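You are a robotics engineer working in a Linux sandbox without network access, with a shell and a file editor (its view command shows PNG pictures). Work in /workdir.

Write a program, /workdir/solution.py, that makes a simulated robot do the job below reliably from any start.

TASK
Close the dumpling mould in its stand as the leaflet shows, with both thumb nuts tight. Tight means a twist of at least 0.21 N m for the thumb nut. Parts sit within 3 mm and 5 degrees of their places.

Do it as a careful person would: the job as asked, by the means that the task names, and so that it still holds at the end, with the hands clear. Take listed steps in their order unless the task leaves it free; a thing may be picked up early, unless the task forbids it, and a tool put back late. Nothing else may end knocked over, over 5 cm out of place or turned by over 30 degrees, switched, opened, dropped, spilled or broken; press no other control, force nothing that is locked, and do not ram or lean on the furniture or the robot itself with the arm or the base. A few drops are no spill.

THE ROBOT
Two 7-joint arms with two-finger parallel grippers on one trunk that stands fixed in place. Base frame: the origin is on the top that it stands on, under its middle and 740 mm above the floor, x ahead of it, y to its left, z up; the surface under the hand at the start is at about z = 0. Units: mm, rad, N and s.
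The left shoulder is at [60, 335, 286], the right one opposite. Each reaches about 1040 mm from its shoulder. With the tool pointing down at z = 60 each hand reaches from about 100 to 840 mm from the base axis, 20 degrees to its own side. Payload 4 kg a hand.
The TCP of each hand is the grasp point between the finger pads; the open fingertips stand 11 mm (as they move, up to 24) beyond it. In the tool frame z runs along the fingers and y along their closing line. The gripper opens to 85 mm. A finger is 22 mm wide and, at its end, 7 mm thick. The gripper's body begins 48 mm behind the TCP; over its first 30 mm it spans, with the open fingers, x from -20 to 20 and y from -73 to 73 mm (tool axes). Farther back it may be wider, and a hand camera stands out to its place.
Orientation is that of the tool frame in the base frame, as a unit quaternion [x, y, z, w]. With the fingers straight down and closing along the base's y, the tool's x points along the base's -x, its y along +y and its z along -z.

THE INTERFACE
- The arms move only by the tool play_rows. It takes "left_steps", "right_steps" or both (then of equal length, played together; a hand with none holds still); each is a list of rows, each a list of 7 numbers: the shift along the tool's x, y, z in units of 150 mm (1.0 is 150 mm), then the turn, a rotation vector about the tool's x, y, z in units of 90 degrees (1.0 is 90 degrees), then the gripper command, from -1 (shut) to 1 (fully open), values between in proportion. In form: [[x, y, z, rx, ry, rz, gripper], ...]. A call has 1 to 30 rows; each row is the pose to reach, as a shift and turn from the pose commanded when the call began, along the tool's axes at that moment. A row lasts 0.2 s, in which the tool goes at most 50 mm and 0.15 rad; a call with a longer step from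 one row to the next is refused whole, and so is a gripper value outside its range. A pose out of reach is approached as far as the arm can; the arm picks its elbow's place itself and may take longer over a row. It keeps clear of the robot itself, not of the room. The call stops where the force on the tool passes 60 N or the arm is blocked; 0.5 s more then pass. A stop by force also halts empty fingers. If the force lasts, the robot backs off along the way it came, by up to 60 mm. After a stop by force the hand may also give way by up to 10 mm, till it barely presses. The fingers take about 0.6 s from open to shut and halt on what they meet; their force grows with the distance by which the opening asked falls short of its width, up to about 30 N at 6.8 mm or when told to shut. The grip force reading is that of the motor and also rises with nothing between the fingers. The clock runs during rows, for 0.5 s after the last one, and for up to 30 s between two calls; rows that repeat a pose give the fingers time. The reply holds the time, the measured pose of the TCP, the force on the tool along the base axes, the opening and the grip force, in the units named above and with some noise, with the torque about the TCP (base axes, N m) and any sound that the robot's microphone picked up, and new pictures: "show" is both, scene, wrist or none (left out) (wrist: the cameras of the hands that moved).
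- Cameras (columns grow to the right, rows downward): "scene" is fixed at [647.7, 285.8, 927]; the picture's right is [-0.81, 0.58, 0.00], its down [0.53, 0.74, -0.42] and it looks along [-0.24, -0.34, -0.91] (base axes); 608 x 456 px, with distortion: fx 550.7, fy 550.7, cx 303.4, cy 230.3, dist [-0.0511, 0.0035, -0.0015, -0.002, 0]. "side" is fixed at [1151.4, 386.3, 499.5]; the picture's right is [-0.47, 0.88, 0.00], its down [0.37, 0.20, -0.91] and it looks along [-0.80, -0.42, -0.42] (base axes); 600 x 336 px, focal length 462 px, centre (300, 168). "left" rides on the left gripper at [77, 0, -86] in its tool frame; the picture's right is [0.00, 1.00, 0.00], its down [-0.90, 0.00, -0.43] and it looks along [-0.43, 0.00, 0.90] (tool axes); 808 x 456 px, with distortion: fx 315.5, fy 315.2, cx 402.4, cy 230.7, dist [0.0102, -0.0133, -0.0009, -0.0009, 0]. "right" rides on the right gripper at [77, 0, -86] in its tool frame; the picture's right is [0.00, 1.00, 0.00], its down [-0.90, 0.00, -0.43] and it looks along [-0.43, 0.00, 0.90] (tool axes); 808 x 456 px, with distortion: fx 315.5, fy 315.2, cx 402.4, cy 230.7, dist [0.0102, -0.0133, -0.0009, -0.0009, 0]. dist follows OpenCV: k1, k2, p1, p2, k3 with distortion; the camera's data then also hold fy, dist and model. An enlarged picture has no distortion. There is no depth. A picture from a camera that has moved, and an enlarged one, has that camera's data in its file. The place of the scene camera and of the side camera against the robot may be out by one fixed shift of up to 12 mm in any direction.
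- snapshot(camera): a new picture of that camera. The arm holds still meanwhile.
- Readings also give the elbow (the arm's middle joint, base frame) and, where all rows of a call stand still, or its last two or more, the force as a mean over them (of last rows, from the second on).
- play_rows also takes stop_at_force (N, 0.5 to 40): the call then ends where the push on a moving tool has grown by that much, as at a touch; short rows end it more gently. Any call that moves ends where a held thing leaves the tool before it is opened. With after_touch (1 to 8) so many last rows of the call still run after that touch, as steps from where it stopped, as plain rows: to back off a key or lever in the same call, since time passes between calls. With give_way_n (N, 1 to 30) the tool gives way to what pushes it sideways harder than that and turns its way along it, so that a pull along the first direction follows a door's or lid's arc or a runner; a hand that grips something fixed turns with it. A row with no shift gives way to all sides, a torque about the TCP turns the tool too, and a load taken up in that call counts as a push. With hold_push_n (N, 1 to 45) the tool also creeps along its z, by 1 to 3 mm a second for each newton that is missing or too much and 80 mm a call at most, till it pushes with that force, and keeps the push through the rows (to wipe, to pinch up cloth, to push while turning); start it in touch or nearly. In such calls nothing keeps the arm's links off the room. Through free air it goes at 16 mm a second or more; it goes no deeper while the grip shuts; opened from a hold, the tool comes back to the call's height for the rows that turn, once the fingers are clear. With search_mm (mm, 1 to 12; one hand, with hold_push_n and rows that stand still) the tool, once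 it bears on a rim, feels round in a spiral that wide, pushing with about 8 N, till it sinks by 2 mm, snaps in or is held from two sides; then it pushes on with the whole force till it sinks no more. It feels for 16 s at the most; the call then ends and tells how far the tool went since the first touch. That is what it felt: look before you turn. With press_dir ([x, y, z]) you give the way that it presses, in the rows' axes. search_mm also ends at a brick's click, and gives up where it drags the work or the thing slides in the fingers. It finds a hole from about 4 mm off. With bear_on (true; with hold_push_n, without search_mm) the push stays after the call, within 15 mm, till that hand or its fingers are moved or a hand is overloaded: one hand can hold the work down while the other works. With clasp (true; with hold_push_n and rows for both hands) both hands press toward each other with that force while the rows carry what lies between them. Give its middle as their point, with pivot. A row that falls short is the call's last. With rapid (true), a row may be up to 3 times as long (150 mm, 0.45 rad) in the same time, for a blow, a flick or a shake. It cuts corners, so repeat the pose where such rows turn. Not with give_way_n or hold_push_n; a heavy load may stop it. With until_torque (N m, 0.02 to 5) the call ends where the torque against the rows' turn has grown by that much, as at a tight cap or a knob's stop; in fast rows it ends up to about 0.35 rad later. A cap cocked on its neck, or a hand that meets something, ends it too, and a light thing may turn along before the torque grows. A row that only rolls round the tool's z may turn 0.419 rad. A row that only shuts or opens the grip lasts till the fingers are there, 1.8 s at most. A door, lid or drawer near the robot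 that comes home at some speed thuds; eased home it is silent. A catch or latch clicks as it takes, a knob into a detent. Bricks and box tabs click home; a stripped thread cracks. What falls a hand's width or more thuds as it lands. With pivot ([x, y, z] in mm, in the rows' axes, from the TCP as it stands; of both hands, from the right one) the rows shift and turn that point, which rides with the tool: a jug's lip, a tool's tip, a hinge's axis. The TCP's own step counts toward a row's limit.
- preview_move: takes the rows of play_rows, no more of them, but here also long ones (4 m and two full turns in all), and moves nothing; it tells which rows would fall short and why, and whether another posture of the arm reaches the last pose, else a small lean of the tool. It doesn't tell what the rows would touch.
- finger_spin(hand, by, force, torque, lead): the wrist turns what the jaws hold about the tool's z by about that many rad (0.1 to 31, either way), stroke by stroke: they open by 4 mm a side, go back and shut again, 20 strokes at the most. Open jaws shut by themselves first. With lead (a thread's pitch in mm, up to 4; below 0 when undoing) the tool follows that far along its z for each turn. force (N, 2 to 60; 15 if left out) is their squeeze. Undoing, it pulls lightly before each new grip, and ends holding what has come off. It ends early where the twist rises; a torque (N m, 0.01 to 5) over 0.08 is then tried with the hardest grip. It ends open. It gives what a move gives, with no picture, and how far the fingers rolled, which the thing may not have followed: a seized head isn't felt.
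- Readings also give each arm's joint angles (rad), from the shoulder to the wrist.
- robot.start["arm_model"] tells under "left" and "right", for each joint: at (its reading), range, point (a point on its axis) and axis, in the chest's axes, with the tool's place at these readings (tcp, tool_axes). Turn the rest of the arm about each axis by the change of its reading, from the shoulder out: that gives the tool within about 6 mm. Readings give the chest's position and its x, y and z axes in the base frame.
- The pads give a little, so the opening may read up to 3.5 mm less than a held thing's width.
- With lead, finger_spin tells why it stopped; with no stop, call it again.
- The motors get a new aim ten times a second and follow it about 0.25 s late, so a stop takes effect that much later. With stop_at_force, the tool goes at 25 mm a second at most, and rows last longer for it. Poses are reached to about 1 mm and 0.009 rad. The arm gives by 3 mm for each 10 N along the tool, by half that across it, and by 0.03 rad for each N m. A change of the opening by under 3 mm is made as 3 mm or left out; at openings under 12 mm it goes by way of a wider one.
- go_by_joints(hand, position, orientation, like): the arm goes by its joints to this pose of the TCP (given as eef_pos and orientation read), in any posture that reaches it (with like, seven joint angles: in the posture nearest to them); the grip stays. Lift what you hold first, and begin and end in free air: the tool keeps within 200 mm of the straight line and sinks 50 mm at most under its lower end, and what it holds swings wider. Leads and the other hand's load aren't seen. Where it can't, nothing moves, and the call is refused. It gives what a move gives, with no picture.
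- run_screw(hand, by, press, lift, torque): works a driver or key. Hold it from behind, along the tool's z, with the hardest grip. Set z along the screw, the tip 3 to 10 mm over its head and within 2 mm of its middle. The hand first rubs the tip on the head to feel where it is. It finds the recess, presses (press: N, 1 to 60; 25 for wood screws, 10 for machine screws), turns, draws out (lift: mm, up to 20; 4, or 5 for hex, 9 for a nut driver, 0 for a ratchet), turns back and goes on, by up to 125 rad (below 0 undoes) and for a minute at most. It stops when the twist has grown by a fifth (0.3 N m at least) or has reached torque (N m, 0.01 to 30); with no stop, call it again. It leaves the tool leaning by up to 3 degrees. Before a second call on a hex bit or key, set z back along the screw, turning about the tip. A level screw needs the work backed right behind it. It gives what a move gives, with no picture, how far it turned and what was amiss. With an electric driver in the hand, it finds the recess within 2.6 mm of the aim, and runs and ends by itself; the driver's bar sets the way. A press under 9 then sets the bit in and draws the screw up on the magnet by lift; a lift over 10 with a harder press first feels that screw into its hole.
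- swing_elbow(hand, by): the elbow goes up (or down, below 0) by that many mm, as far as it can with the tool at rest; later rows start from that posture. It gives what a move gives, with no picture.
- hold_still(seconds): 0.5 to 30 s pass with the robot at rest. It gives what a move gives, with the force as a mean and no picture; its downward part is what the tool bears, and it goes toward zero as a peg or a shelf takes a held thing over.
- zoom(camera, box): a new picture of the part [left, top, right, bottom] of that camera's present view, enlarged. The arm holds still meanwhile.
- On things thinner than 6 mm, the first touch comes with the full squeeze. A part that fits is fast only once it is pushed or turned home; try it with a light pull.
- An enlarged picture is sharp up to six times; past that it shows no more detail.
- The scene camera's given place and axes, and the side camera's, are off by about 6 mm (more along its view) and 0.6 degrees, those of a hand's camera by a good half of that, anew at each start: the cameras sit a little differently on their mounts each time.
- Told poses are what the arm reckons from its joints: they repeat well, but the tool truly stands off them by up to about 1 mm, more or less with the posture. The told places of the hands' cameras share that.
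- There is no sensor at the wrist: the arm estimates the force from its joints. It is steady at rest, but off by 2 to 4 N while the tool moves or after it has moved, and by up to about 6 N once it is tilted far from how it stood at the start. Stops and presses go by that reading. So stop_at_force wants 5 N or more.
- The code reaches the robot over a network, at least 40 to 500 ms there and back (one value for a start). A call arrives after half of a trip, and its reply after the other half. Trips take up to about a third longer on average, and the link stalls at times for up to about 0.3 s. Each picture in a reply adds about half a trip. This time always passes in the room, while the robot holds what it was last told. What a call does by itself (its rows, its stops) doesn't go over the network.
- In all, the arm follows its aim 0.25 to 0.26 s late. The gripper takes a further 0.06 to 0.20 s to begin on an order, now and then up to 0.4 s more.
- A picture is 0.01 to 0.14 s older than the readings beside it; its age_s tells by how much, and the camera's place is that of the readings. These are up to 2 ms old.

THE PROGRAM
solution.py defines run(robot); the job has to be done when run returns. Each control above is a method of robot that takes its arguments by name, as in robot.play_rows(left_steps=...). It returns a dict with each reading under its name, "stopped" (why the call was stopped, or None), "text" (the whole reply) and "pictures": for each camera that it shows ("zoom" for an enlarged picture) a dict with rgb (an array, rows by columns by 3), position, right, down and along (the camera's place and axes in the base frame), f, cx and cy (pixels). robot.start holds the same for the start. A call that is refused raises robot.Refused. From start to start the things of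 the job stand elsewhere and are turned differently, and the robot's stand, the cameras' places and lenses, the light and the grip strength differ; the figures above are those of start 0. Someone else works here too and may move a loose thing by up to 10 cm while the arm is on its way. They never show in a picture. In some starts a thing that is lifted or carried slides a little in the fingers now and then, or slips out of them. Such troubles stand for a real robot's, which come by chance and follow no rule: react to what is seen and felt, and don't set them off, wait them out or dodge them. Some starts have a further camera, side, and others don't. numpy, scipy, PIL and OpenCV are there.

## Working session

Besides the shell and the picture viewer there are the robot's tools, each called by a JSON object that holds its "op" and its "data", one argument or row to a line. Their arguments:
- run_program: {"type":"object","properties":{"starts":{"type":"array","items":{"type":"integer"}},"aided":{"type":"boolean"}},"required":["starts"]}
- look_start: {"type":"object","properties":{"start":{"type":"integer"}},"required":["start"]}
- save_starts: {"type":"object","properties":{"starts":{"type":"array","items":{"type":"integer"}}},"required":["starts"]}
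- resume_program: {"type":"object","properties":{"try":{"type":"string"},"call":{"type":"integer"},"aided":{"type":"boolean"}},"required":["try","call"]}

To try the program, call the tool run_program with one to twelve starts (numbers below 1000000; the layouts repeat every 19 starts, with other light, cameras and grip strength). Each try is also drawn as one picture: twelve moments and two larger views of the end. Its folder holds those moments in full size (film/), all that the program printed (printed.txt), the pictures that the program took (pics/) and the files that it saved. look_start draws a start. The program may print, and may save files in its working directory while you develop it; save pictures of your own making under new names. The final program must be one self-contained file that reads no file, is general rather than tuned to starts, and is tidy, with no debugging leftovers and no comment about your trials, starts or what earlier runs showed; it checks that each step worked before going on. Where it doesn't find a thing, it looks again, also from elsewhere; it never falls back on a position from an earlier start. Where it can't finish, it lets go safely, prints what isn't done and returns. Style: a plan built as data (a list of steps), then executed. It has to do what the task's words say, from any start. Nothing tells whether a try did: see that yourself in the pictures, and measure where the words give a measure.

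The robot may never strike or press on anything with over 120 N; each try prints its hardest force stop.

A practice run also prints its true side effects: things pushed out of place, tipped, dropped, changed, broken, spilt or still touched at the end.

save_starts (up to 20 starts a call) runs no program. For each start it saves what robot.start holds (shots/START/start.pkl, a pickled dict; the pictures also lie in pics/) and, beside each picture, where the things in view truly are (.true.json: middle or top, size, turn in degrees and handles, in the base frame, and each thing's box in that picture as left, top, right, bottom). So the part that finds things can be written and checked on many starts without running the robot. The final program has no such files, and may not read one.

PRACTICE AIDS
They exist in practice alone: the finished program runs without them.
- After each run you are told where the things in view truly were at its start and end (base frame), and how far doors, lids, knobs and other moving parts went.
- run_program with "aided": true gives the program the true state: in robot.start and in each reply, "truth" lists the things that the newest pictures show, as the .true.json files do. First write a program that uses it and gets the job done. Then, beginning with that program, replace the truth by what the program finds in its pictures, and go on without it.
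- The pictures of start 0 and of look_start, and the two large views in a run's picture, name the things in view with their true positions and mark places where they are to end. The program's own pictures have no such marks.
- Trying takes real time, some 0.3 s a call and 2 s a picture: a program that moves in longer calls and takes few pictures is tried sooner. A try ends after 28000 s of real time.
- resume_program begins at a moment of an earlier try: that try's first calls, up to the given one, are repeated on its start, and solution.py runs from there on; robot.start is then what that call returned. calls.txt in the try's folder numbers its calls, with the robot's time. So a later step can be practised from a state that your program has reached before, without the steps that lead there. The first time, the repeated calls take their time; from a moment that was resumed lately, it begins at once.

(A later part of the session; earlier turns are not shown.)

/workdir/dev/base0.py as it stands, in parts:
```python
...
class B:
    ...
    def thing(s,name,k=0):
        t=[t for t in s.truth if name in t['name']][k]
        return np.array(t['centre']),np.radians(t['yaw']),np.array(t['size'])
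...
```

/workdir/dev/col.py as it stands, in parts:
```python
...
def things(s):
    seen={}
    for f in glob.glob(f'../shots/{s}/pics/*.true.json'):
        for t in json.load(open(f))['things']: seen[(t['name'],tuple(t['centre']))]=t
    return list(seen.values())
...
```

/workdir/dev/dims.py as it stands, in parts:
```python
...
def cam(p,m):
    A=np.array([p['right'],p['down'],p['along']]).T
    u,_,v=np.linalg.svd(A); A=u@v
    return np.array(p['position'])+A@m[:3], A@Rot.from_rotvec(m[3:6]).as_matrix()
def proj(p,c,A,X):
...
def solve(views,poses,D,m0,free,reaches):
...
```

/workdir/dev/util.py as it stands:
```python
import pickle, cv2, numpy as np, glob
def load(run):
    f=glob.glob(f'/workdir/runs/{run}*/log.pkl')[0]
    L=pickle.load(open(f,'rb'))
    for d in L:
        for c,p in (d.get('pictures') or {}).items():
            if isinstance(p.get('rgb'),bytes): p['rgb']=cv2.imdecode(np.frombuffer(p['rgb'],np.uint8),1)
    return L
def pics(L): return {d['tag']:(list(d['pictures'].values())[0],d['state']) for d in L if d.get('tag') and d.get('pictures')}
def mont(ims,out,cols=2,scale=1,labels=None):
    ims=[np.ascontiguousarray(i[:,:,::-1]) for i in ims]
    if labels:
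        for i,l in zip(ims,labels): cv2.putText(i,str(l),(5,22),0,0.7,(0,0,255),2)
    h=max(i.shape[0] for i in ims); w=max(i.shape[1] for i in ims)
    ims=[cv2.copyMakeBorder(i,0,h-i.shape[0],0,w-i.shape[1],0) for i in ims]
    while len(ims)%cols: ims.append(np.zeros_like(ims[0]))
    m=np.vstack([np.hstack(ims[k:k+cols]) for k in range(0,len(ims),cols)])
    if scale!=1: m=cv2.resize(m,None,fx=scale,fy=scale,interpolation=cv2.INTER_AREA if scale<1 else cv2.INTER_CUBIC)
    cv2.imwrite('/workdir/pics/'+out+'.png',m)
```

View /workdir/pics/a.png

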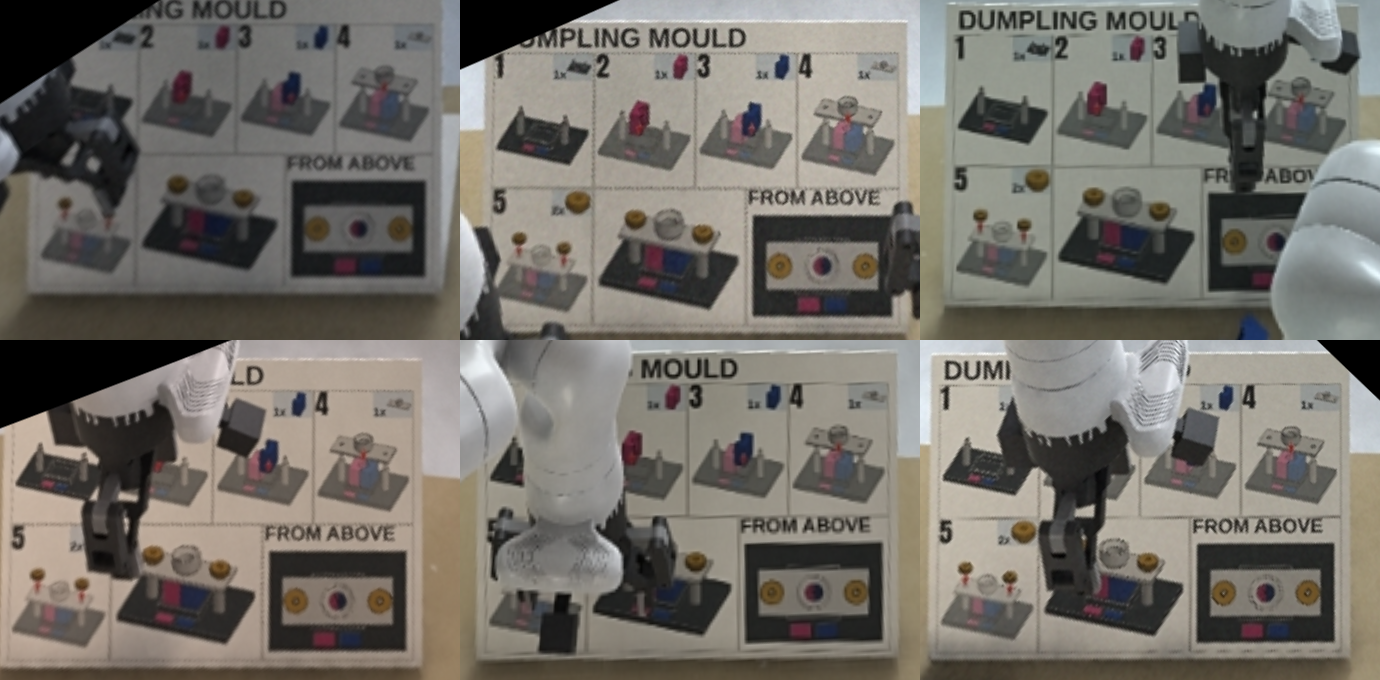

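```bash
mkdir -p /workdir/dev/src && cd /workdir/dev/src; cat > 1_geometry.py <<'EOF'
"""Close the dumpling mould in its stand and tighten both thumb nuts.

The parts are found by their colours and placed by fitting their outlines to
pictures from the hand cameras, which are first calibrated on the stand.
Lengths are in mm, angles in rad; a pose is a 4 x 4 matrix in the base frame.
"""
import itertools
import math
from collections import namedtuple
from functools import cached_property

import cv2
import numpy as np
from numpy.linalg import inv, norm
from scipy.optimize import least_squares
from scipy.spatial.transform import Rotation

DEG = math.pi / 180
DOWN = np.diag([-1.0, 1.0, -1.0, 1.0])


class Trouble(Exception):
    """Something went wrong that a fresh attempt at the step may mend."""


# ---------------------------------------------------------------- geometry

def pose(x=0.0, y=0.0, z=0.0, yaw=0.0):
    c, s = math.cos(yaw), math.sin(yaw)
    return np.array([[c, -s, 0, x], [s, c, 0, y], [0, 0, 1, z], [0, 0, 0, 1.0]])


def twist(six):
    """The pose made of a shift and a rotation vector."""
    result = pose(*six[:3])
    result[:3, :3] = Rotation.from_rotvec(six[3:]).as_matrix()
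    return result


def untwist(frame):
    return np.r_[frame[:3, 3], Rotation.from_matrix(frame[:3, :3]).as_rotvec()]


def turn(x=0.0, y=0.0, z=0.0):
    return twist([0, 0, 0, x, y, z])


def apply(frame, points):
    return np.asarray(points, float) @ frame[:3, :3].T + frame[:3, 3]


def wrap(angle):
    return (angle + math.pi) % (2 * math.pi) - math.pi


def yaw_of(frame):
    return math.atan2(frame[1, 0] - frame[0, 1], frame[0, 0] + frame[1, 1])


def tilt_of(frame):
    return math.acos(np.clip(frame[2, 2], -1, 1))


def apart(a, b):
    """Distance between two poses, seen from above."""
    return norm(a[:2, 3] - b[:2, 3])


def ring(x, y, z, radius, count):
    angles = np.arange(count) * 2 * math.pi / count
    return [(x + radius * math.cos(a), y + radius * math.sin(a), z) for a in angles]


def border(half_x, half_y, z, count_x, count_y):
    """Points round a level rectangle."""
    xs, ys = np.linspace(-half_x, half_x, count_x), np.linspace(-half_y, half_y, count_y)
    return [(x, y, z) for x in xs for y in ys if abs(x) == half_x or abs(y) == half_y]


class Solid:
    """An upright box, or the cylinder within it, in the frame of its owner."""

    def __init__(self, xs, ys, zs, cylinder=False):
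        self.low, self.high = np.array([sorted(xs), sorted(ys), sorted(zs)], float).T
        self.middle, self.half = (self.low + self.high) / 2, (self.high - self.low) / 2
        self.cylinder = cylinder

    def grid(self, spacing=1e6):
        """Points all over the surface; with no spacing, the corners."""
        counts = np.ceil(2 * self.half / spacing).astype(int) + 1
        unit = np.array(list(itertools.product(*[np.linspace(-1, 1, n) for n in counts])))
        unit = unit[np.abs(unit).max(1) == 1]
        if self.cylinder and spacing < 1e6:
            unit[:, :2] /= np.maximum(norm(unit[:, :2], axis=1), 1)[:, None]
        return self.middle + unit * self.half

    def distance(self, points):
        out = np.abs(points - self.middle) - self.half
        if self.cylinder:
            out = np.c_[norm(points[:, :2] - self.middle[:2], axis=1) - self.half[0], out[:, 2]]
        return norm(np.maximum(out, 0), axis=1) + np.minimum(out.max(1), 0)

    def hides(self, eye, points):
        rays = points - eye
        rays[np.abs(rays) < 1e-9] = 1e-9
        a, b = (self.low - eye) / rays, (self.high - eye) / rays
        enter, leave = np.minimum(a, b).max(1), np.maximum(a, b).min(1)
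        if self.cylinder:
            offset, flat = eye[:2] - self.middle[:2], (rays[:, :2] ** 2).sum(1)
            nearest = -(rays[:, :2] @ offset) / flat
            chord = nearest ** 2 - (offset @ offset - self.half[0] ** 2) / flat
            chord = np.where(chord > 0, np.sqrt(np.abs(chord)), -1.0)
            enter, leave = np.maximum(enter, nearest - chord), np.minimum(leave, nearest + chord)
        return np.maximum(enter, 0) < np.minimum(leave, 1 - 1.0 / norm(rays, axis=1)) - 0.003


def rod(x, radius, zs):
    return Solid((x - radius, x + radius), (-radius, radius), zs, cylinder=True)


# Edges are arrays whose rows hold a point and the direction of the edge there.

def line(a, b, spacing):
    a, b = np.array(a, float), np.array(b, float)
    length = norm(b - a)
    along = np.linspace(1.5, length - 1.5, max(2, round(length / spacing)))[:, None]
    return np.c_[a + along * (b - a) / length, np.tile((b - a) / length, (len(along), 1))]


def rectangle(x, y, z, half_x, half_y, spacing):
    corners = [(x + i * half_x, y + j * half_y, z) for i, j in ((-1, -1), (1, -1), (1, 1), (-1, 1))]
    return np.vstack([line(corners[k - 1], corners[k], spacing) for k in range(4)])


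def circle(x, z, radius, count):
    out = np.array(ring(0, 0, 0, 1, count))
    return np.c_[out * radius + (x, 0, z), np.cross((0, 0, 1), out)]


def outline(box, rounding, eye, spacing):
    """The silhouette of a box with rounded edges, running anticlockwise as seen."""
    half, lines = box.half - rounding, []
    for k, a, b in itertools.product(range(3), (-1, 1), (-1, 1)):
        along, first, second = np.roll(np.eye(3), -k, axis=0) * [[1], [a], [b]]
        middle = box.middle + (first + second) * half
        sight = eye - middle
        if (sight @ first > rounding) == (sight @ second > rounding):
            continue
        out = np.cross(along, sight)
        out *= np.sign(out @ (first + second)) / norm(out)
        along = along * np.sign(np.cross(along, sight) @ out) * (half[k] - rounding / 2)
        lines.append(line(middle + rounding * out - along, middle + rounding * out + along, spacing))
    return np.vstack(lines)


def flanks(cylinder, eye, spacing):
    """The two straight sides of a cylinder's silhouette."""
    sight = eye[:2] - cylinder.middle[:2]
    spread = math.acos(min(1.0, cylinder.half[0] / norm(sight)))
    lines = []
    for angle in math.atan2(sight[1], sight[0]) + np.array([-spread, spread]):
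        xy = cylinder.middle[:2] + cylinder.half[0] * np.array([math.cos(angle), math.sin(angle)])
        lines.append(line((*xy, cylinder.low[2]), (*xy, cylinder.high[2]), spacing))
    return np.vstack(lines)


EOF
cat > 2_shapes.py <<'EOF'
# ---------------------------------------------------------------- the things
# Each thing's frame lies in the middle of its underside. The stand's x runs
# from the pink mark to the blue one; a half's x points out of its cavity.

FLOOR, RIM, SHOULDER, STUD_TOP = 14.0, 25.2, 66.0, 82.0
STUD_X, PLATE_THICKNESS, HALF_THICKNESS = 52.0, 6.0, 26.0
LEAFLET_SLANT = 62 * DEG

BASE = Solid((-85, 85), (-60, 60), (0, FLOOR))
BLOCK = Solid((-13, 13), (-26, 26), (0, 52))
SLAB = Solid((-68, 68), (-28, 28), (0, PLATE_THICKNESS))
KNURL = rod(0, 14.6, (5, 17))
STUDS = [rod(x, 4, (SHOULDER, STUD_TOP - 1)) for x in (-STUD_X, STUD_X)]
MARKS = {"pink": (-16, -46), "blue": (16, -46)}

# probes: (colour, weight, points) groups that tell where a thing may be.
# period: the turn after which it looks the same, 0 for a round thing.
Shape = namedtuple("Shape", "name solids edges probes period colour")


def stand_edges(eye):
    edges = [outline(BASE, 4.1, eye, 4), rectangle(0, 0, RIM, 26.8, 26.8, 5),
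             rectangle(0, 0, RIM, 32.7, 32.7, 5)]
    edges += [rectangle(x, y, FLOOR, 13, 8, 3) for x, y in MARKS.values()]
    for stud in STUDS:
        edges += [circle(stud.middle[0], SHOULDER, 8, 20), flanks(stud, eye, 4)]
    return np.vstack(edges)


def half_edges(eye):
    edges = outline(BLOCK, 1.25, eye, 1.5)
    x, y, z = edges[:, 0], np.abs(edges[:, 1]), edges[:, 2]
    return edges[~((x > 11) & (((y < 16) & (z > 50)) | ((y > 18.5) & (y < 24))))]


def plate_edges(eye):
    return np.vstack([rectangle(0, 0, 5.8, 68, 28, 4), circle(-STUD_X, 5.8, 4.9, 24),
                      circle(STUD_X, 5.8, 4.9, 24), circle(0, 32, 21, 20),
                      circle(0, 32, 18, 20), circle(0, 25, 10.9, 20)])


def nut_edges(eye):
    return np.vstack([circle(0, 17.2, 14, 48), circle(0, 17.2, 4.35, 32)])


def half_shape(colour):
    probes = [(colour, 2.0, border(10, 23, 4, 2, 3) + border(10, 23, 49, 2, 2)),
              ("table", 0.3, border(35, 48, 0, 3, 4))]
    return Shape(f"{colour} half", [BLOCK], half_edges, probes, math.pi, colour)


def on_leaflet(xs, heights):
    return [(x, h * math.cos(LEAFLET_SLANT), h * math.sin(LEAFLET_SLANT)) for x in xs for h in heights]


STAND = Shape(
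    "stand",
    [Solid((-82, 82), (-57, 57), (0, FLOOR - 0.5)), Solid((-32.2, 32.2), (-32.2, 32.2), (0, RIM - 0.5))]
    + [rod(x, 7.8, (0, SHOULDER - 0.3)) for x in (-STUD_X, STUD_X)]
    + [rod(x, 3.5, (0, STUD_TOP)) for x in (-STUD_X, STUD_X)],
    stand_edges,
    [("dark", 1.0, border(79, 54, 12, 6, 5)), ("table", 0.7, border(95, 70, 6, 6, 5))],
    math.pi, None)
PINK, BLUE = half_shape("pink"), half_shape("blue")
PLATE = Shape(
    "funnel plate",
    [Solid((-68, 68), (-28, 28), (0, 5.5)), rod(0, 20.7, (0, 24.5))],
    plate_edges,
    [("light", 1.0, border(64, 24, 6, 7, 3)), ("table", 1.0, border(75, 35, 5, 7, 4))],
    math.pi, None)
NUT = Shape(
    "thumb nut", [KNURL, rod(0, 9, (0, 5))], nut_edges,
    [("brass", 1.0, ring(0, 0, 16, 10.5, 12)), ("table", 0.7, ring(0, 0, 10, 23, 12))],
    0, None)
LEAFLET = Shape(
    "leaflet", [Solid((-212, 212), (0, 110), (0, 300))], None,
    [("table", 1.0, [(x, -14, 0) for x in np.linspace(-195, 195, 9)]),
     ("table", 0.3, [(x, y, 0) for x in (-226, 226) for y in (0, 15)]),
     ("light", 1.0, on_leaflet(np.linspace(-198, 198, 9), (12, 146, 262))),
     ("dark", 1.0, on_leaflet((80, 180), (32,)) + on_leaflet((80, 130, 180), (106,))
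      + on_leaflet((-60, 0, 20), (52,)))],
    2 * math.pi, None)

Body = namedtuple("Body", "frame solids")


def body(shape, frame):
    """A thing's solids at its place."""
    if shape is LEAFLET:
        frame = frame @ turn(x=LEAFLET_SLANT - math.pi / 2)
    return Body(frame, shape.solids)


def finger_tip(opening):
    """How far the fingertips stand beyond the TCP."""
    return 24 - 54 * (1 - math.sqrt(1 - ((opening / 2 - 5) / 57) ** 2))


def gripper(opening):
    """The gripper's solids in the tool frame."""
    inner, tip = opening / 2, finger_tip(opening)
    solids = [Solid((-21, 21), (-42, 42), (-80, -47))]
    for side in (-1, 1):
        for half_x, ys, zs in ((11, (0.3, 7.5), (-38, 0)), (9, (7, 14), (-38, -11)),
                               (14, (-2, 24), (-60, -37)), (16, (10, 42), (-85, -44))):
            solids.append(Solid((-half_x, half_x), [side * (inner + y) for y in ys], np.add(zs, tip)))
    return solids


WRIST = [Solid((45, 100), (-25, 25), (-125, -66)), Solid((30, 100), (-50, 50), (-210, -125)),
         rod(0, 55, (-370, -80))]


EOF
cat > 3_vision.py <<'EOF'
# ---------------------------------------------------------------- seeing

Fit = namedtuple("Fit", "frame quality count matches")


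class View:
    """One picture, its camera, and the bodies known to block its sight."""

    def __init__(self, picture, mount=None, blockers=()):
        self.picture, self.blockers = picture, list(blockers)
        self.rgb = np.asarray(picture["rgb"], np.float32)
        u, _, v = np.linalg.svd(np.array([picture[k] for k in ("right", "down", "along")], float).T)
        self.told = pose(*picture["position"])
        self.told[:3, :3] = u @ v
        self.camera = self.told if mount is None else self.told @ twist(mount)

    @property
    def eye(self):
        return self.camera[:3, 3]

    def project(self, points, camera=None):
        """Pixels of points; those that the lens can't see land far outside."""
        local = apply(inv(self.camera if camera is None else camera), points)
        x, y = (local[..., k] / np.maximum(local[..., 2], 1e-3) for k in (0, 1))
        lens = self.picture
        k1, k2, p1, p2, k3 = lens.get("dist", (0, 0, 0, 0, 0))
        r = np.minimum(x * x + y * y, 2.6)
        swell = 1 + r * (k1 + r * (k2 + r * k3))
        u = x * swell + 2 * p1 * x * y + p2 * (r + 2 * x * x)
        v = y * swell + 2 * p2 * x * y + p1 * (r + 2 * y * y)
        pixels = np.stack([lens["f"] * u + lens["cx"], lens.get("fy", lens["f"]) * v + lens["cy"]], -1)
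        return np.where((r < 2.6)[..., None], pixels, -1e4)

    @cached_property
    def shade(self):
        return cv2.GaussianBlur(16 * np.sqrt(self.rgb), (0, 0), 0.7)

    @cached_property
    def colours(self):
        """For each colour a map from 0 to 1, judged against the table's own tan."""
        level = np.log(cv2.GaussianBlur(self.rgb, (0, 0), 0.8) + 8)
        red, blue, bright = level[..., 0] - level[..., 1], level[..., 2] - level[..., 1], level[..., 1]
        tan = (red > -0.03) & (red < 0.3) & (blue < -0.13) & (blue > -0.45)
        if tan.mean() > 0.02:
            red, blue, bright = (m - np.median(m[tan]) for m in (red, blue, bright))

        def ramp(value, none, full):
            return np.clip((value - none) / (full - none), 0, 1)

        grey = ramp(blue, 0.06, 0.13) * ramp(blue, 0.6, 0.45) * ramp(red, 0.25, 0.1)
        brass = ramp(blue, -0.15, -0.4)
        glare = ramp(bright, 0.3, 0.45) * cv2.dilate(brass, np.ones((41, 41)))
        return {"table": ramp(np.abs(blue), 0.15, 0.08) * ramp(np.abs(red), 0.25, 0.15),
                "dark": grey * ramp(bright, -0.2, -0.45),
                "light": np.maximum(grey * ramp(bright, -0.65, -0.4), ramp(bright, 0.35, 0.5) * (1 - brass)),
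                "pink": ramp(red, 0.15, 0.55) * ramp(blue, 0.05, 0.25),
                "blue": ramp(blue, 0.35, 0.65) * ramp(red, -0.1, -0.3),
                "brass": np.maximum(brass, glare)}

    def mask(self, bodies):
        """1 where none of the bodies covers the picture, else 0."""
        clear = np.ones(self.rgb.shape[:2], np.float32)
        for frame, solids in bodies:
            for solid in solids:
                pixels = self.project(apply(frame, solid.grid(max(solid.half) / 3)))
                pixels = pixels[pixels[:, 0] > -9e3]
                if len(pixels) > 2:
                    cv2.fillConvexPoly(clear, cv2.convexHull(pixels.round().astype(np.int32)), 0)
        return clear

    def read(self, image, points):
        """The image's values where the points appear, 0 outside it."""
        return sample(image, self.project(points))

    def sees(self, points, bodies=()):
        pixels = self.project(points)
        seen = ((pixels > 3) & (pixels < np.array(self.rgb.shape[1::-1]) - 4)).all(1)
        for frame, solids in [*self.blockers, *bodies]:
            eye, local = apply(inv(frame), self.eye), apply(inv(frame), points)
            for solid in solids:
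                seen &= ~solid.hides(eye, local)
        return seen

    def share(self, colour, points):
        """How much of the colour shows at the points in sight; None if few are."""
        seen = self.sees(points)
        if seen.mean() < 0.4:
            return None
        return float(self.read(self.colours[colour], points[seen][None]).mean())


def sample(image, pixels):
    return cv2.remap(image, pixels.astype(np.float32), None, cv2.INTER_LINEAR)


def search(shape, views, around, radius, cell, known=(), count=1):
    """The likeliest places (score, pose) of a thing standing on the table."""
    span = max(norm(np.array(points)[:, :2], axis=1).max() for _, _, points in shape.probes)
    size, pad = 2 * math.ceil(radius / cell) + 1, math.ceil(span / cell) + 1
    axis = (np.arange(size + 2 * pad) - size // 2 - pad) * cell
    xs, ys = np.meshgrid(around[0] + axis, around[1] + axis, indexing="ij")
    masks = [view.mask([*view.blockers, *known]) for view in views]
    layers = {}
    for colour, z in {(colour, p[2]) for colour, _, points in shape.probes for p in points}:
        points = np.stack([xs, ys, np.full(xs.shape, z)], -1)
        total, weight = 0.02 * 0.4, 0.02
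        for view, mask in zip(views, masks):
            both = view.read(np.dstack([view.colours[colour] * mask, mask]), points)
            total, weight = total + both[..., 0], weight + both[..., 1]
        layers[colour, z] = cv2.GaussianBlur(total / weight, (0, 0), 0.8)

    best, best_yaw = np.zeros((size, size)), np.zeros((size, size))
    turns = max(1, math.ceil(shape.period / min(10 * DEG, 1.5 * cell / span)))
    for yaw in np.arange(turns) * shape.period / turns:
        score = 1.0
        for colour, weight, points in shape.probes:
            cells = np.round(apply(pose(yaw=yaw), points)[:, :2] / cell).astype(int) + pad
            total = sum(layers[colour, p[2]][i:i + size, j:j + size] for p, (i, j) in zip(points, cells))
            score = score * (total / len(points)) ** weight
        best_yaw[score > best] = yaw
        best = np.maximum(best, score)

    xs, ys, places = xs[pad:-pad, pad:-pad], ys[pad:-pad, pad:-pad], []
    for _ in range(count):
        at = np.unravel_index(best.argmax(), best.shape)
        places.append((float(best[at]), pose(xs[at], ys[at], 0, best_yaw[at])))
        best[np.hypot(xs - xs[at], ys - ys[at]) < 0.9 * span] = 0
    return places


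def find_edges(image, pixels, normals, reach, signed):
    """Offsets along the normals to the edges nearby, and how strong these are."""
    steps = np.arange(-reach - 1.5, reach + 1.51, 0.5)
    lanes = pixels[:, None] + normals[:, None] * steps[:, None]
    side = (normals[:, ::-1] * (1, -1))[:, None]
    profile = sum(sample(image, lanes + k * side) for k in (-1, 0, 1)) / 3
    change = profile[:, :-2] - profile[:, 2:]
    change, steps = (np.maximum(change, 0) if signed else norm(change, axis=2)), steps[1:-1]
    before, here, after = change[:, :-2], change[:, 1:-1], change[:, 2:]
    merit = here * (here >= before) * (here >= after) * np.exp(-(steps[1:-1] / reach) ** 2)
    at = np.arange(len(pixels)), merit.argmax(1)
    bend = np.minimum(before[at] - 2 * here[at] + after[at], -1e-6)
    offsets = steps[1:-1][at[1]] + 0.25 * np.clip((before[at] - after[at]) / bend, -1, 1)
    return offsets, here[at] * (merit[at] > 0)


def fit(shape, view, guess, spread, known=(), reach=4.0):
    """Move a thing's edges onto the picture's; spread is the doubt about the guess."""
    spread, state = np.array(spread, float), np.zeros(6)
    schedule = [reach]
    while schedule[-1] > 0.5:
        schedule.append(schedule[-1] * 0.7)
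    for reach in schedule + schedule[-1:]:
        frame = guess @ twist(state)
        edges = shape.edges(apply(inv(frame), view.eye))
        others = [] if shape.colour else [body(shape, frame)]
        edges = edges[view.sees(apply(frame, edges[:, :3]), [*known, *others])]
        if len(edges) < 15:
            return Fit(frame, 0.0, 0, None)
        points = edges[:, :3]
        pixels = view.project(apply(frame, points))
        along = view.project(apply(frame, points + 0.1 * edges[:, 3:])) - pixels
        normals = along[:, ::-1] * (-1, 1) / np.maximum(norm(along, axis=1), 1e-9)[:, None]
        scale = view.picture["f"] / norm(frame[:3, 3] - view.eye)
        by_colour = shape.colour is not None and reach > 0.9
        image = 100 * view.colours[shape.colour] if by_colour else view.shade
        offsets, strength = find_edges(image, pixels, normals, max(1.5, reach * scale), by_colour)
        trust = np.clip((strength - 1.5) / 5, 0, 1)
        slopes = np.stack([((view.project(apply(guess @ twist(state + nudge), points)) - pixels) * normals).sum(1)
                           for nudge in 1e-4 * np.eye(6)], 1) / 1e-4
        step, tolerance = np.zeros(6), max(0.4, 0.3 * reach * scale)
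        for width in (3, 2, 1, 1, 1):
            weights = trust / (1 + ((offsets - slopes @ step) / (width * tolerance)) ** 2) ** 2 / (1 + tolerance) ** 2
            step = np.linalg.solve(slopes.T @ (slopes * weights[:, None]) + np.diag(spread ** -2),
                                   slopes.T @ (weights * offsets) - state / spread ** 2)
        state += step
    good = (np.abs(offsets - slopes @ step) < 0.8) & (strength > 3)
    matches = points[good], (pixels + normals * offsets[:, None])[good], normals[good]
    return Fit(guess @ twist(state), float(good.mean()), int(good.sum()), matches)


def calibrate(sightings):
    """The camera's error on its mount, from (view, fit) pairs of the standing stand."""
    first = sightings[0][1].frame
    spread = np.r_[[4.0] * 3, [0.4 * DEG] * 3, 20, 20, 0.4, 0.1, [0.25] * 3 * len(sightings)]

    def stand(x):
        return pose(*(x[6:9] + (*first[:2, 3], 0)), yaw_of(first) + x[9])

    def errors(x):
        parts = [x / spread]
        for (view, found), shift in zip(sightings, x[10:].reshape(-1, 3)):
            points, pixels, normals = found.matches
            seen = view.project(apply(stand(x), points) + shift, view.told @ twist(x[:6]))
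            parts.append(((seen - pixels) * normals).sum(1))
        return np.concatenate(parts)

    result = least_squares(errors, np.zeros(len(spread)), x_scale=spread)
    return result.x[:6], stand(result.x), float(np.sqrt(np.mean(result.fun ** 2)))


def marks_agree(view, stand):
    """Positive if the stand's marks show where this pose has them, negative if turned round."""
    total = 0.0
    for sign, frame in ((1, stand), (-1, stand @ pose(yaw=math.pi))):
        for colour, (x, y) in MARKS.items():
            total += sign * (view.share(colour, apply(frame, ring(x, y - 1, FLOOR, 4.5, 8))) or 0)
    return total


def shows_notch(view, shape, frame):
    """Whether the camera looks through the cavity's mouth from behind the half."""
    eye = apply(inv(frame), view.eye)
    if (9 - eye[0]) / (eye[2] - 52) < math.tan(10 * DEG):
        return False
    mouth = view.share(shape.colour, apply(frame, [(x, y, 52) for x in (8, 10) for y in (-5, 0, 5)]))
    cheeks = view.share(shape.colour, apply(frame, [(x, y, 52) for x in (5, 8) for y in (-21, 21)]))
    return mouth is not None and cheeks is not None and mouth < 0.3 and cheeks > 0.7


EOF
cd ..; cat > t_survey.py <<'EOF'
import pickle, time, sys
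src=''.join(open(f'src/{n}').read() for n in ('1_geometry.py','2_shapes.py','3_vision.py')); exec(src)
from col import things
def toolpose(st,h):
    T=pose(*st[h+'_eef_pos']); T[:3,:3]=Rotation.from_quat(st[h+'_orientation']).as_matrix(); return T
if __name__=='__main__':
  for s in range(19):
    d=pickle.load(open(f'../shots/{s}/start.pkl','rb')); T=things(s); t0=time.time()
    V={c:View(p,None,[Body(toolpose(d,c),gripper(85))] if c in('left','right') else []) for c,p in d['pictures'].items()}
    sc,L=search(LEAFLET,[V['scene'],V['left'],V['right']],(480,0),520,12)[0]
    sc2,L2=search(LEAFLET,[V['left'],V['right']],L[:2,3],40,4)[0]
    t=[t for t in T if t['name']=='leaflet'][0]; tl=pose(*t['centre'][:2],0,t['yaw']*DEG)@pose(0,-96.5)
    e=lambda L:(inv(tl)@L)
    print(s,'leaflet %.2f'%sc,e(L)[:2,3].round(),round(yaw_of(e(L))/DEG),'%.2f'%sc2,e(L2)[:2,3].round(),round(yaw_of(e(L2))/DEG),'t %.1f'%(time.time()-t0))
    for sh,n in((STAND,'mould stand'),(PINK,'pink'),(BLUE,'blue'),(PLATE,'funnel'),(NUT,'thumb')):
        out=[]
        for c in('scene','left','right'):
            R=search(sh,[V[c]],(520,50),520,3 if sh is NUT else 5,[body(LEAFLET,L2)],3 if sh is NUT else 2)
            out.append(' '.join('%.2f%s'%(a,'*' if any(t['name'].startswith(n) and norm(F[:2,3]-t['centre'][:2])<35 for t in T) else ' ') for a,F in R))
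        print('    ',n[:5].ljust(5),' | '.join(out))
    sys.stdout.flush()
EOF
time python3 t_survey.py > /tmp/sv.txt; grep leaflet /tmp/sv.txt; for k in mould pink blue funne thumb; do echo $k; grep $k /tmp/sv.txt | cut -c11- | paste - - ; done
```

```text
0 leaflet 0.39 [-20. -10.] 0 0.57 [-27.   2.] 0 t 0.2
1 leaflet 0.37 [-7. -3.] 0 0.68 [-11.   1.] -1 t 0.2
2 leaflet 0.48 [-8. -6.] 0 0.68 [-17.  -2.] -1 t 0.3
3 leaflet 0.47 [-11.  10.] -1 0.46 [-11.   2.] 0 t 0.2
4 leaflet 0.49 [-12.   4.] -3 0.65 [-4.  4.] -1 t 0.3
5 leaflet 0.53 [-6.  8.] -1 0.28 [-2.  4.] 1 t 0.2
6 leaflet 0.47 [-16.   2.] -3 0.53 [-8.  2.] -2 t 0.2
7 leaflet 0.45 [-8. -0.] 0 0.66 [-4. -1.] -1 t 0.3
8 leaflet 0.52 [-2. -2.] -2 0.67 [-10.   2.] -2 t 0.2
9 leaflet 0.48 [-11.   6.] -2 0.72 [-7.  2.] -1 t 0.2
10 leaflet 0.35 [-2.  3.] -2 0.75 [-2.  3.] 0 t 0.2
11 leaflet 0.38 [-22.   3.] -2 0.47 [-13.   6.] -2 t 0.2
12 leaflet 0.60 [-11.  -7.] -1 0.73 [-3. -3.] 0 t 0.2
13 leaflet 0.55 [-10.   3.] -1 0.68 [-6.  3.] -2 t 0.2
14 leaflet 0.51 [-1. -7.] 2 0.71 [-5. -3.] 0 t 0.2
15 leaflet 0.52 [-12.   3.] -1 0.49 [0. 6.] 0 t 0.2
16 leaflet 0.33 [ 1. -3.] 2 0.65 [-3.  1.] -2 t 0.2
17 leaflet 0.47 [-2. 10.] -4 0.71 [2. 6.] -1 t 0.2
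18 leaflet 0.56 [-8.  3.] -1 0.74 [-4.  3.] 0 t 0.2
mould
 0.79* 0.38  | 0.69* 0.33  | 0.81* 0.42 	 0.84* 0.41  | 0.31* 0.29  | 0.50* 0.35 
 0.81* 0.38  | 0.49* 0.32  | 0.42* 0.33 	 0.77* 0.38  | 0.80* 0.38  | 0.76* 0.34 
 0.81* 0.46  | 0.79* 0.36  | 0.73* 0.38 	 0.75* 0.38  | 0.81* 0.35  | 0.75* 0.37 
 0.81* 0.32  | 0.75* 0.35  | 0.49* 0.31 	 0.80* 0.35  | 0.73* 0.33  | 0.78* 0.37 
 0.82* 0.37  | 0.84* 0.33  | 0.84* 0.33 	 0.81* 0.33  | 0.38* 0.30  | 0.44* 0.31 
 0.77* 0.33  | 0.78* 0.33  | 0.80* 0.40 	 0.81* 0.42  | 0.54* 0.31  | 0.76* 0.35 
 0.80* 0.33  | 0.38* 0.34  | 0.38* 0.31 	 0.78* 0.40  | 0.42* 0.31  | 0.36* 0.30 
 0.80* 0.37  | 0.35* 0.32  | 0.30  0.28 	 0.78* 0.37  | 0.72* 0.41  | 0.77* 0.34 
 0.79* 0.39  | 0.77* 0.34  | 0.76* 0.35 	 0.79* 0.34  | 0.46* 0.35  | 0.52* 0.37 
 0.78* 0.40  | 0.40* 0.29  | 0.40* 0.31 	
pink
 0.67* 0.15  | 0.69* 0.42  | 0.15* 0.14 	 0.62* 0.15  | 0.14  0.14  | 0.15  0.15 
 0.65* 0.14  | 0.57* 0.14  | 0.65* 0.19 	 0.60* 0.15  | 0.65* 0.14  | 0.59* 0.35 
 0.64* 0.15  | 0.46  0.26* | 0.15  0.15 	 0.62* 0.15  | 0.66* 0.39  | 0.64* 0.23 
 0.70* 0.15  | 0.14  0.14  | 0.15  0.14 	 0.58* 0.15  | 0.18* 0.14  | 0.41* 0.17 
 0.58* 0.15  | 0.53* 0.20  | 0.62* 0.16 	 0.59* 0.14  | 0.15  0.15  | 0.48* 0.25 
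 0.58* 0.15  | 0.66* 0.15  | 0.65* 0.18 	 0.66* 0.15  | 0.66* 0.15  | 0.73* 0.20 
 0.63* 0.15  | 0.16  0.14  | 0.15  0.15 	 0.60* 0.15  | 0.40* 0.16  | 0.15  0.15 
 0.68* 0.14  | 0.15  0.15  | 0.15  0.15 	 0.68* 0.15  | 0.62* 0.15  | 0.72* 0.25 
 0.60* 0.15  | 0.64* 0.14  | 0.63* 0.47*	 0.60* 0.15  | 0.14  0.14  | 0.15  0.15 
 0.60* 0.15  | 0.57* 0.16  | 0.64* 0.18 	
blue
 0.43* 0.15  | 0.50* 0.15  | 0.56* 0.15 	 0.52* 0.15  | 0.48* 0.14  | 0.70  0.35*
 0.39* 0.14  | 0.56* 0.15  | 0.41* 0.15 	 0.37* 0.15  | 0.14  0.14  | 0.15  0.14 
 0.47* 0.15  | 0.44* 0.17  | 0.54* 0.15 	 0.21* 0.15  | 0.15  0.15  | 0.14  0.14 
 0.36* 0.15  | 0.69* 0.20  | 0.50* 0.15 	 0.49* 0.15  | 0.47* 0.14  | 0.54* 0.15 
 0.51* 0.15  | 0.16* 0.15  | 0.15  0.14 	 0.27* 0.14  | 0.15  0.15  | 0.44* 0.15 
 0.49* 0.16  | 0.64* 0.20  | 0.45* 0.15 	 0.55* 0.15  | 0.71* 0.26* | 0.51* 0.15 
 0.35* 0.15  | 0.54* 0.17  | 0.57* 0.18 	 0.45* 0.15  | 0.57* 0.31* | 0.38* 0.15 
 0.41* 0.14  | 0.48* 0.15  | 0.47* 0.15 	 0.36* 0.15  | 0.38* 0.15  | 0.45* 0.14 
 0.36* 0.15  | 0.56* 0.14  | 0.43* 0.15 	 0.33* 0.15  | 0.39* 0.16* | 0.48* 0.15 
 0.35* 0.15  | 0.14  0.14  | 0.15  0.15 	
funne
 0.72* 0.47  | 0.63* 0.36  | 0.70* 0.37 	 0.75* 0.46  | 0.43* 0.36  | 0.35  0.34 
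 0.44* 0.43  | 0.74* 0.36  | 0.48* 0.36 	 0.75* 0.45  | 0.37  0.36  | 0.72* 0.36 
 0.77* 0.46  | 0.35  0.34  | 0.51* 0.40 	 0.78* 0.46  | 0.54* 0.36  | 0.67* 0.35 
 0.78* 0.45  | 0.40  0.35  | 0.37  0.36 	 0.55* 0.45  | 0.75* 0.37  | 0.74* 0.35 
 0.73* 0.52  | 0.69* 0.36  | 0.72* 0.39 	 0.73* 0.46  | 0.77* 0.35  | 0.79* 0.35 
 0.78* 0.47  | 0.69* 0.36  | 0.38  0.33 	 0.77* 0.45  | 0.77* 0.35  | 0.77* 0.40 
 0.75* 0.46  | 0.37  0.37* | 0.34  0.34 	 0.74* 0.46  | 0.73* 0.37  | 0.59* 0.35 
 0.73* 0.45  | 0.70* 0.38  | 0.64* 0.34 	 0.74* 0.39  | 0.67* 0.36  | 0.75* 0.38 
 0.73* 0.45  | 0.69* 0.33  | 0.36  0.34*	 0.44  0.42* | 0.73* 0.35  | 0.45* 0.34 
 0.74* 0.45  | 0.67* 0.45  | 0.68* 0.36 	
thumb
 0.90* 0.28  0.28  | 0.90* 0.87* 0.30  | 0.89* 0.89* 0.32 	 0.87* 0.82* 0.31  | 0.91* 0.29  0.29  | 0.89* 0.34  0.31 
 0.91* 0.90* 0.27  | 0.90* 0.90* 0.32  | 0.90* 0.89* 0.29*	 0.89* 0.88* 0.31  | 0.81* 0.34* 0.31  | 0.70* 0.32  0.30 
 0.91* 0.89* 0.32  | 0.90* 0.88* 0.33  | 0.91* 0.91* 0.33 	 0.88* 0.87* 0.31  | 0.89* 0.34  0.34  | 0.89* 0.31  0.30 
 0.87* 0.50* 0.42* | 0.88* 0.83* 0.31* | 0.89* 0.86* 0.35*	 0.89* 0.89* 0.31  | 0.88* 0.88* 0.29  | 0.91* 0.90* 0.32 
 0.87* 0.87* 0.30  | 0.34  0.30  0.30  | 0.34  0.30  0.29 	 0.87* 0.85* 0.30  | 0.89* 0.86* 0.37* | 0.91* 0.90* 0.33 
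 0.78* 0.62  0.59* | 0.90* 0.33  0.32  | 0.90* 0.33  0.31 	 0.89* 0.87* 0.31  | 0.84* 0.36* 0.33  | 0.88* 0.43* 0.33 
 0.89* 0.88* 0.31  | 0.89* 0.30  0.29  | 0.90* 0.84* 0.34 	 0.89* 0.89* 0.31  | 0.91* 0.91* 0.29  | 0.89* 0.56* 0.34 
 0.90* 0.88* 0.45  | 0.91* 0.87* 0.54  | 0.91* 0.89* 0.33 	 0.87* 0.62  0.54  | 0.86* 0.31  0.30  | 0.88* 0.32* 0.30 
 0.82* 0.82* 0.30  | 0.30  0.30  0.30  | 0.78* 0.33  0.31 	 0.84* 0.84* 0.31  | 0.87* 0.35* 0.29  | 0.90* 0.89* 0.33 
 0.88* 0.88* 0.31  | 0.90* 0.90* 0.30  | 0.90* 0.86* 0.33 	
real	0m17.016s
user	0m16.915s
sys	0m0.244s
```

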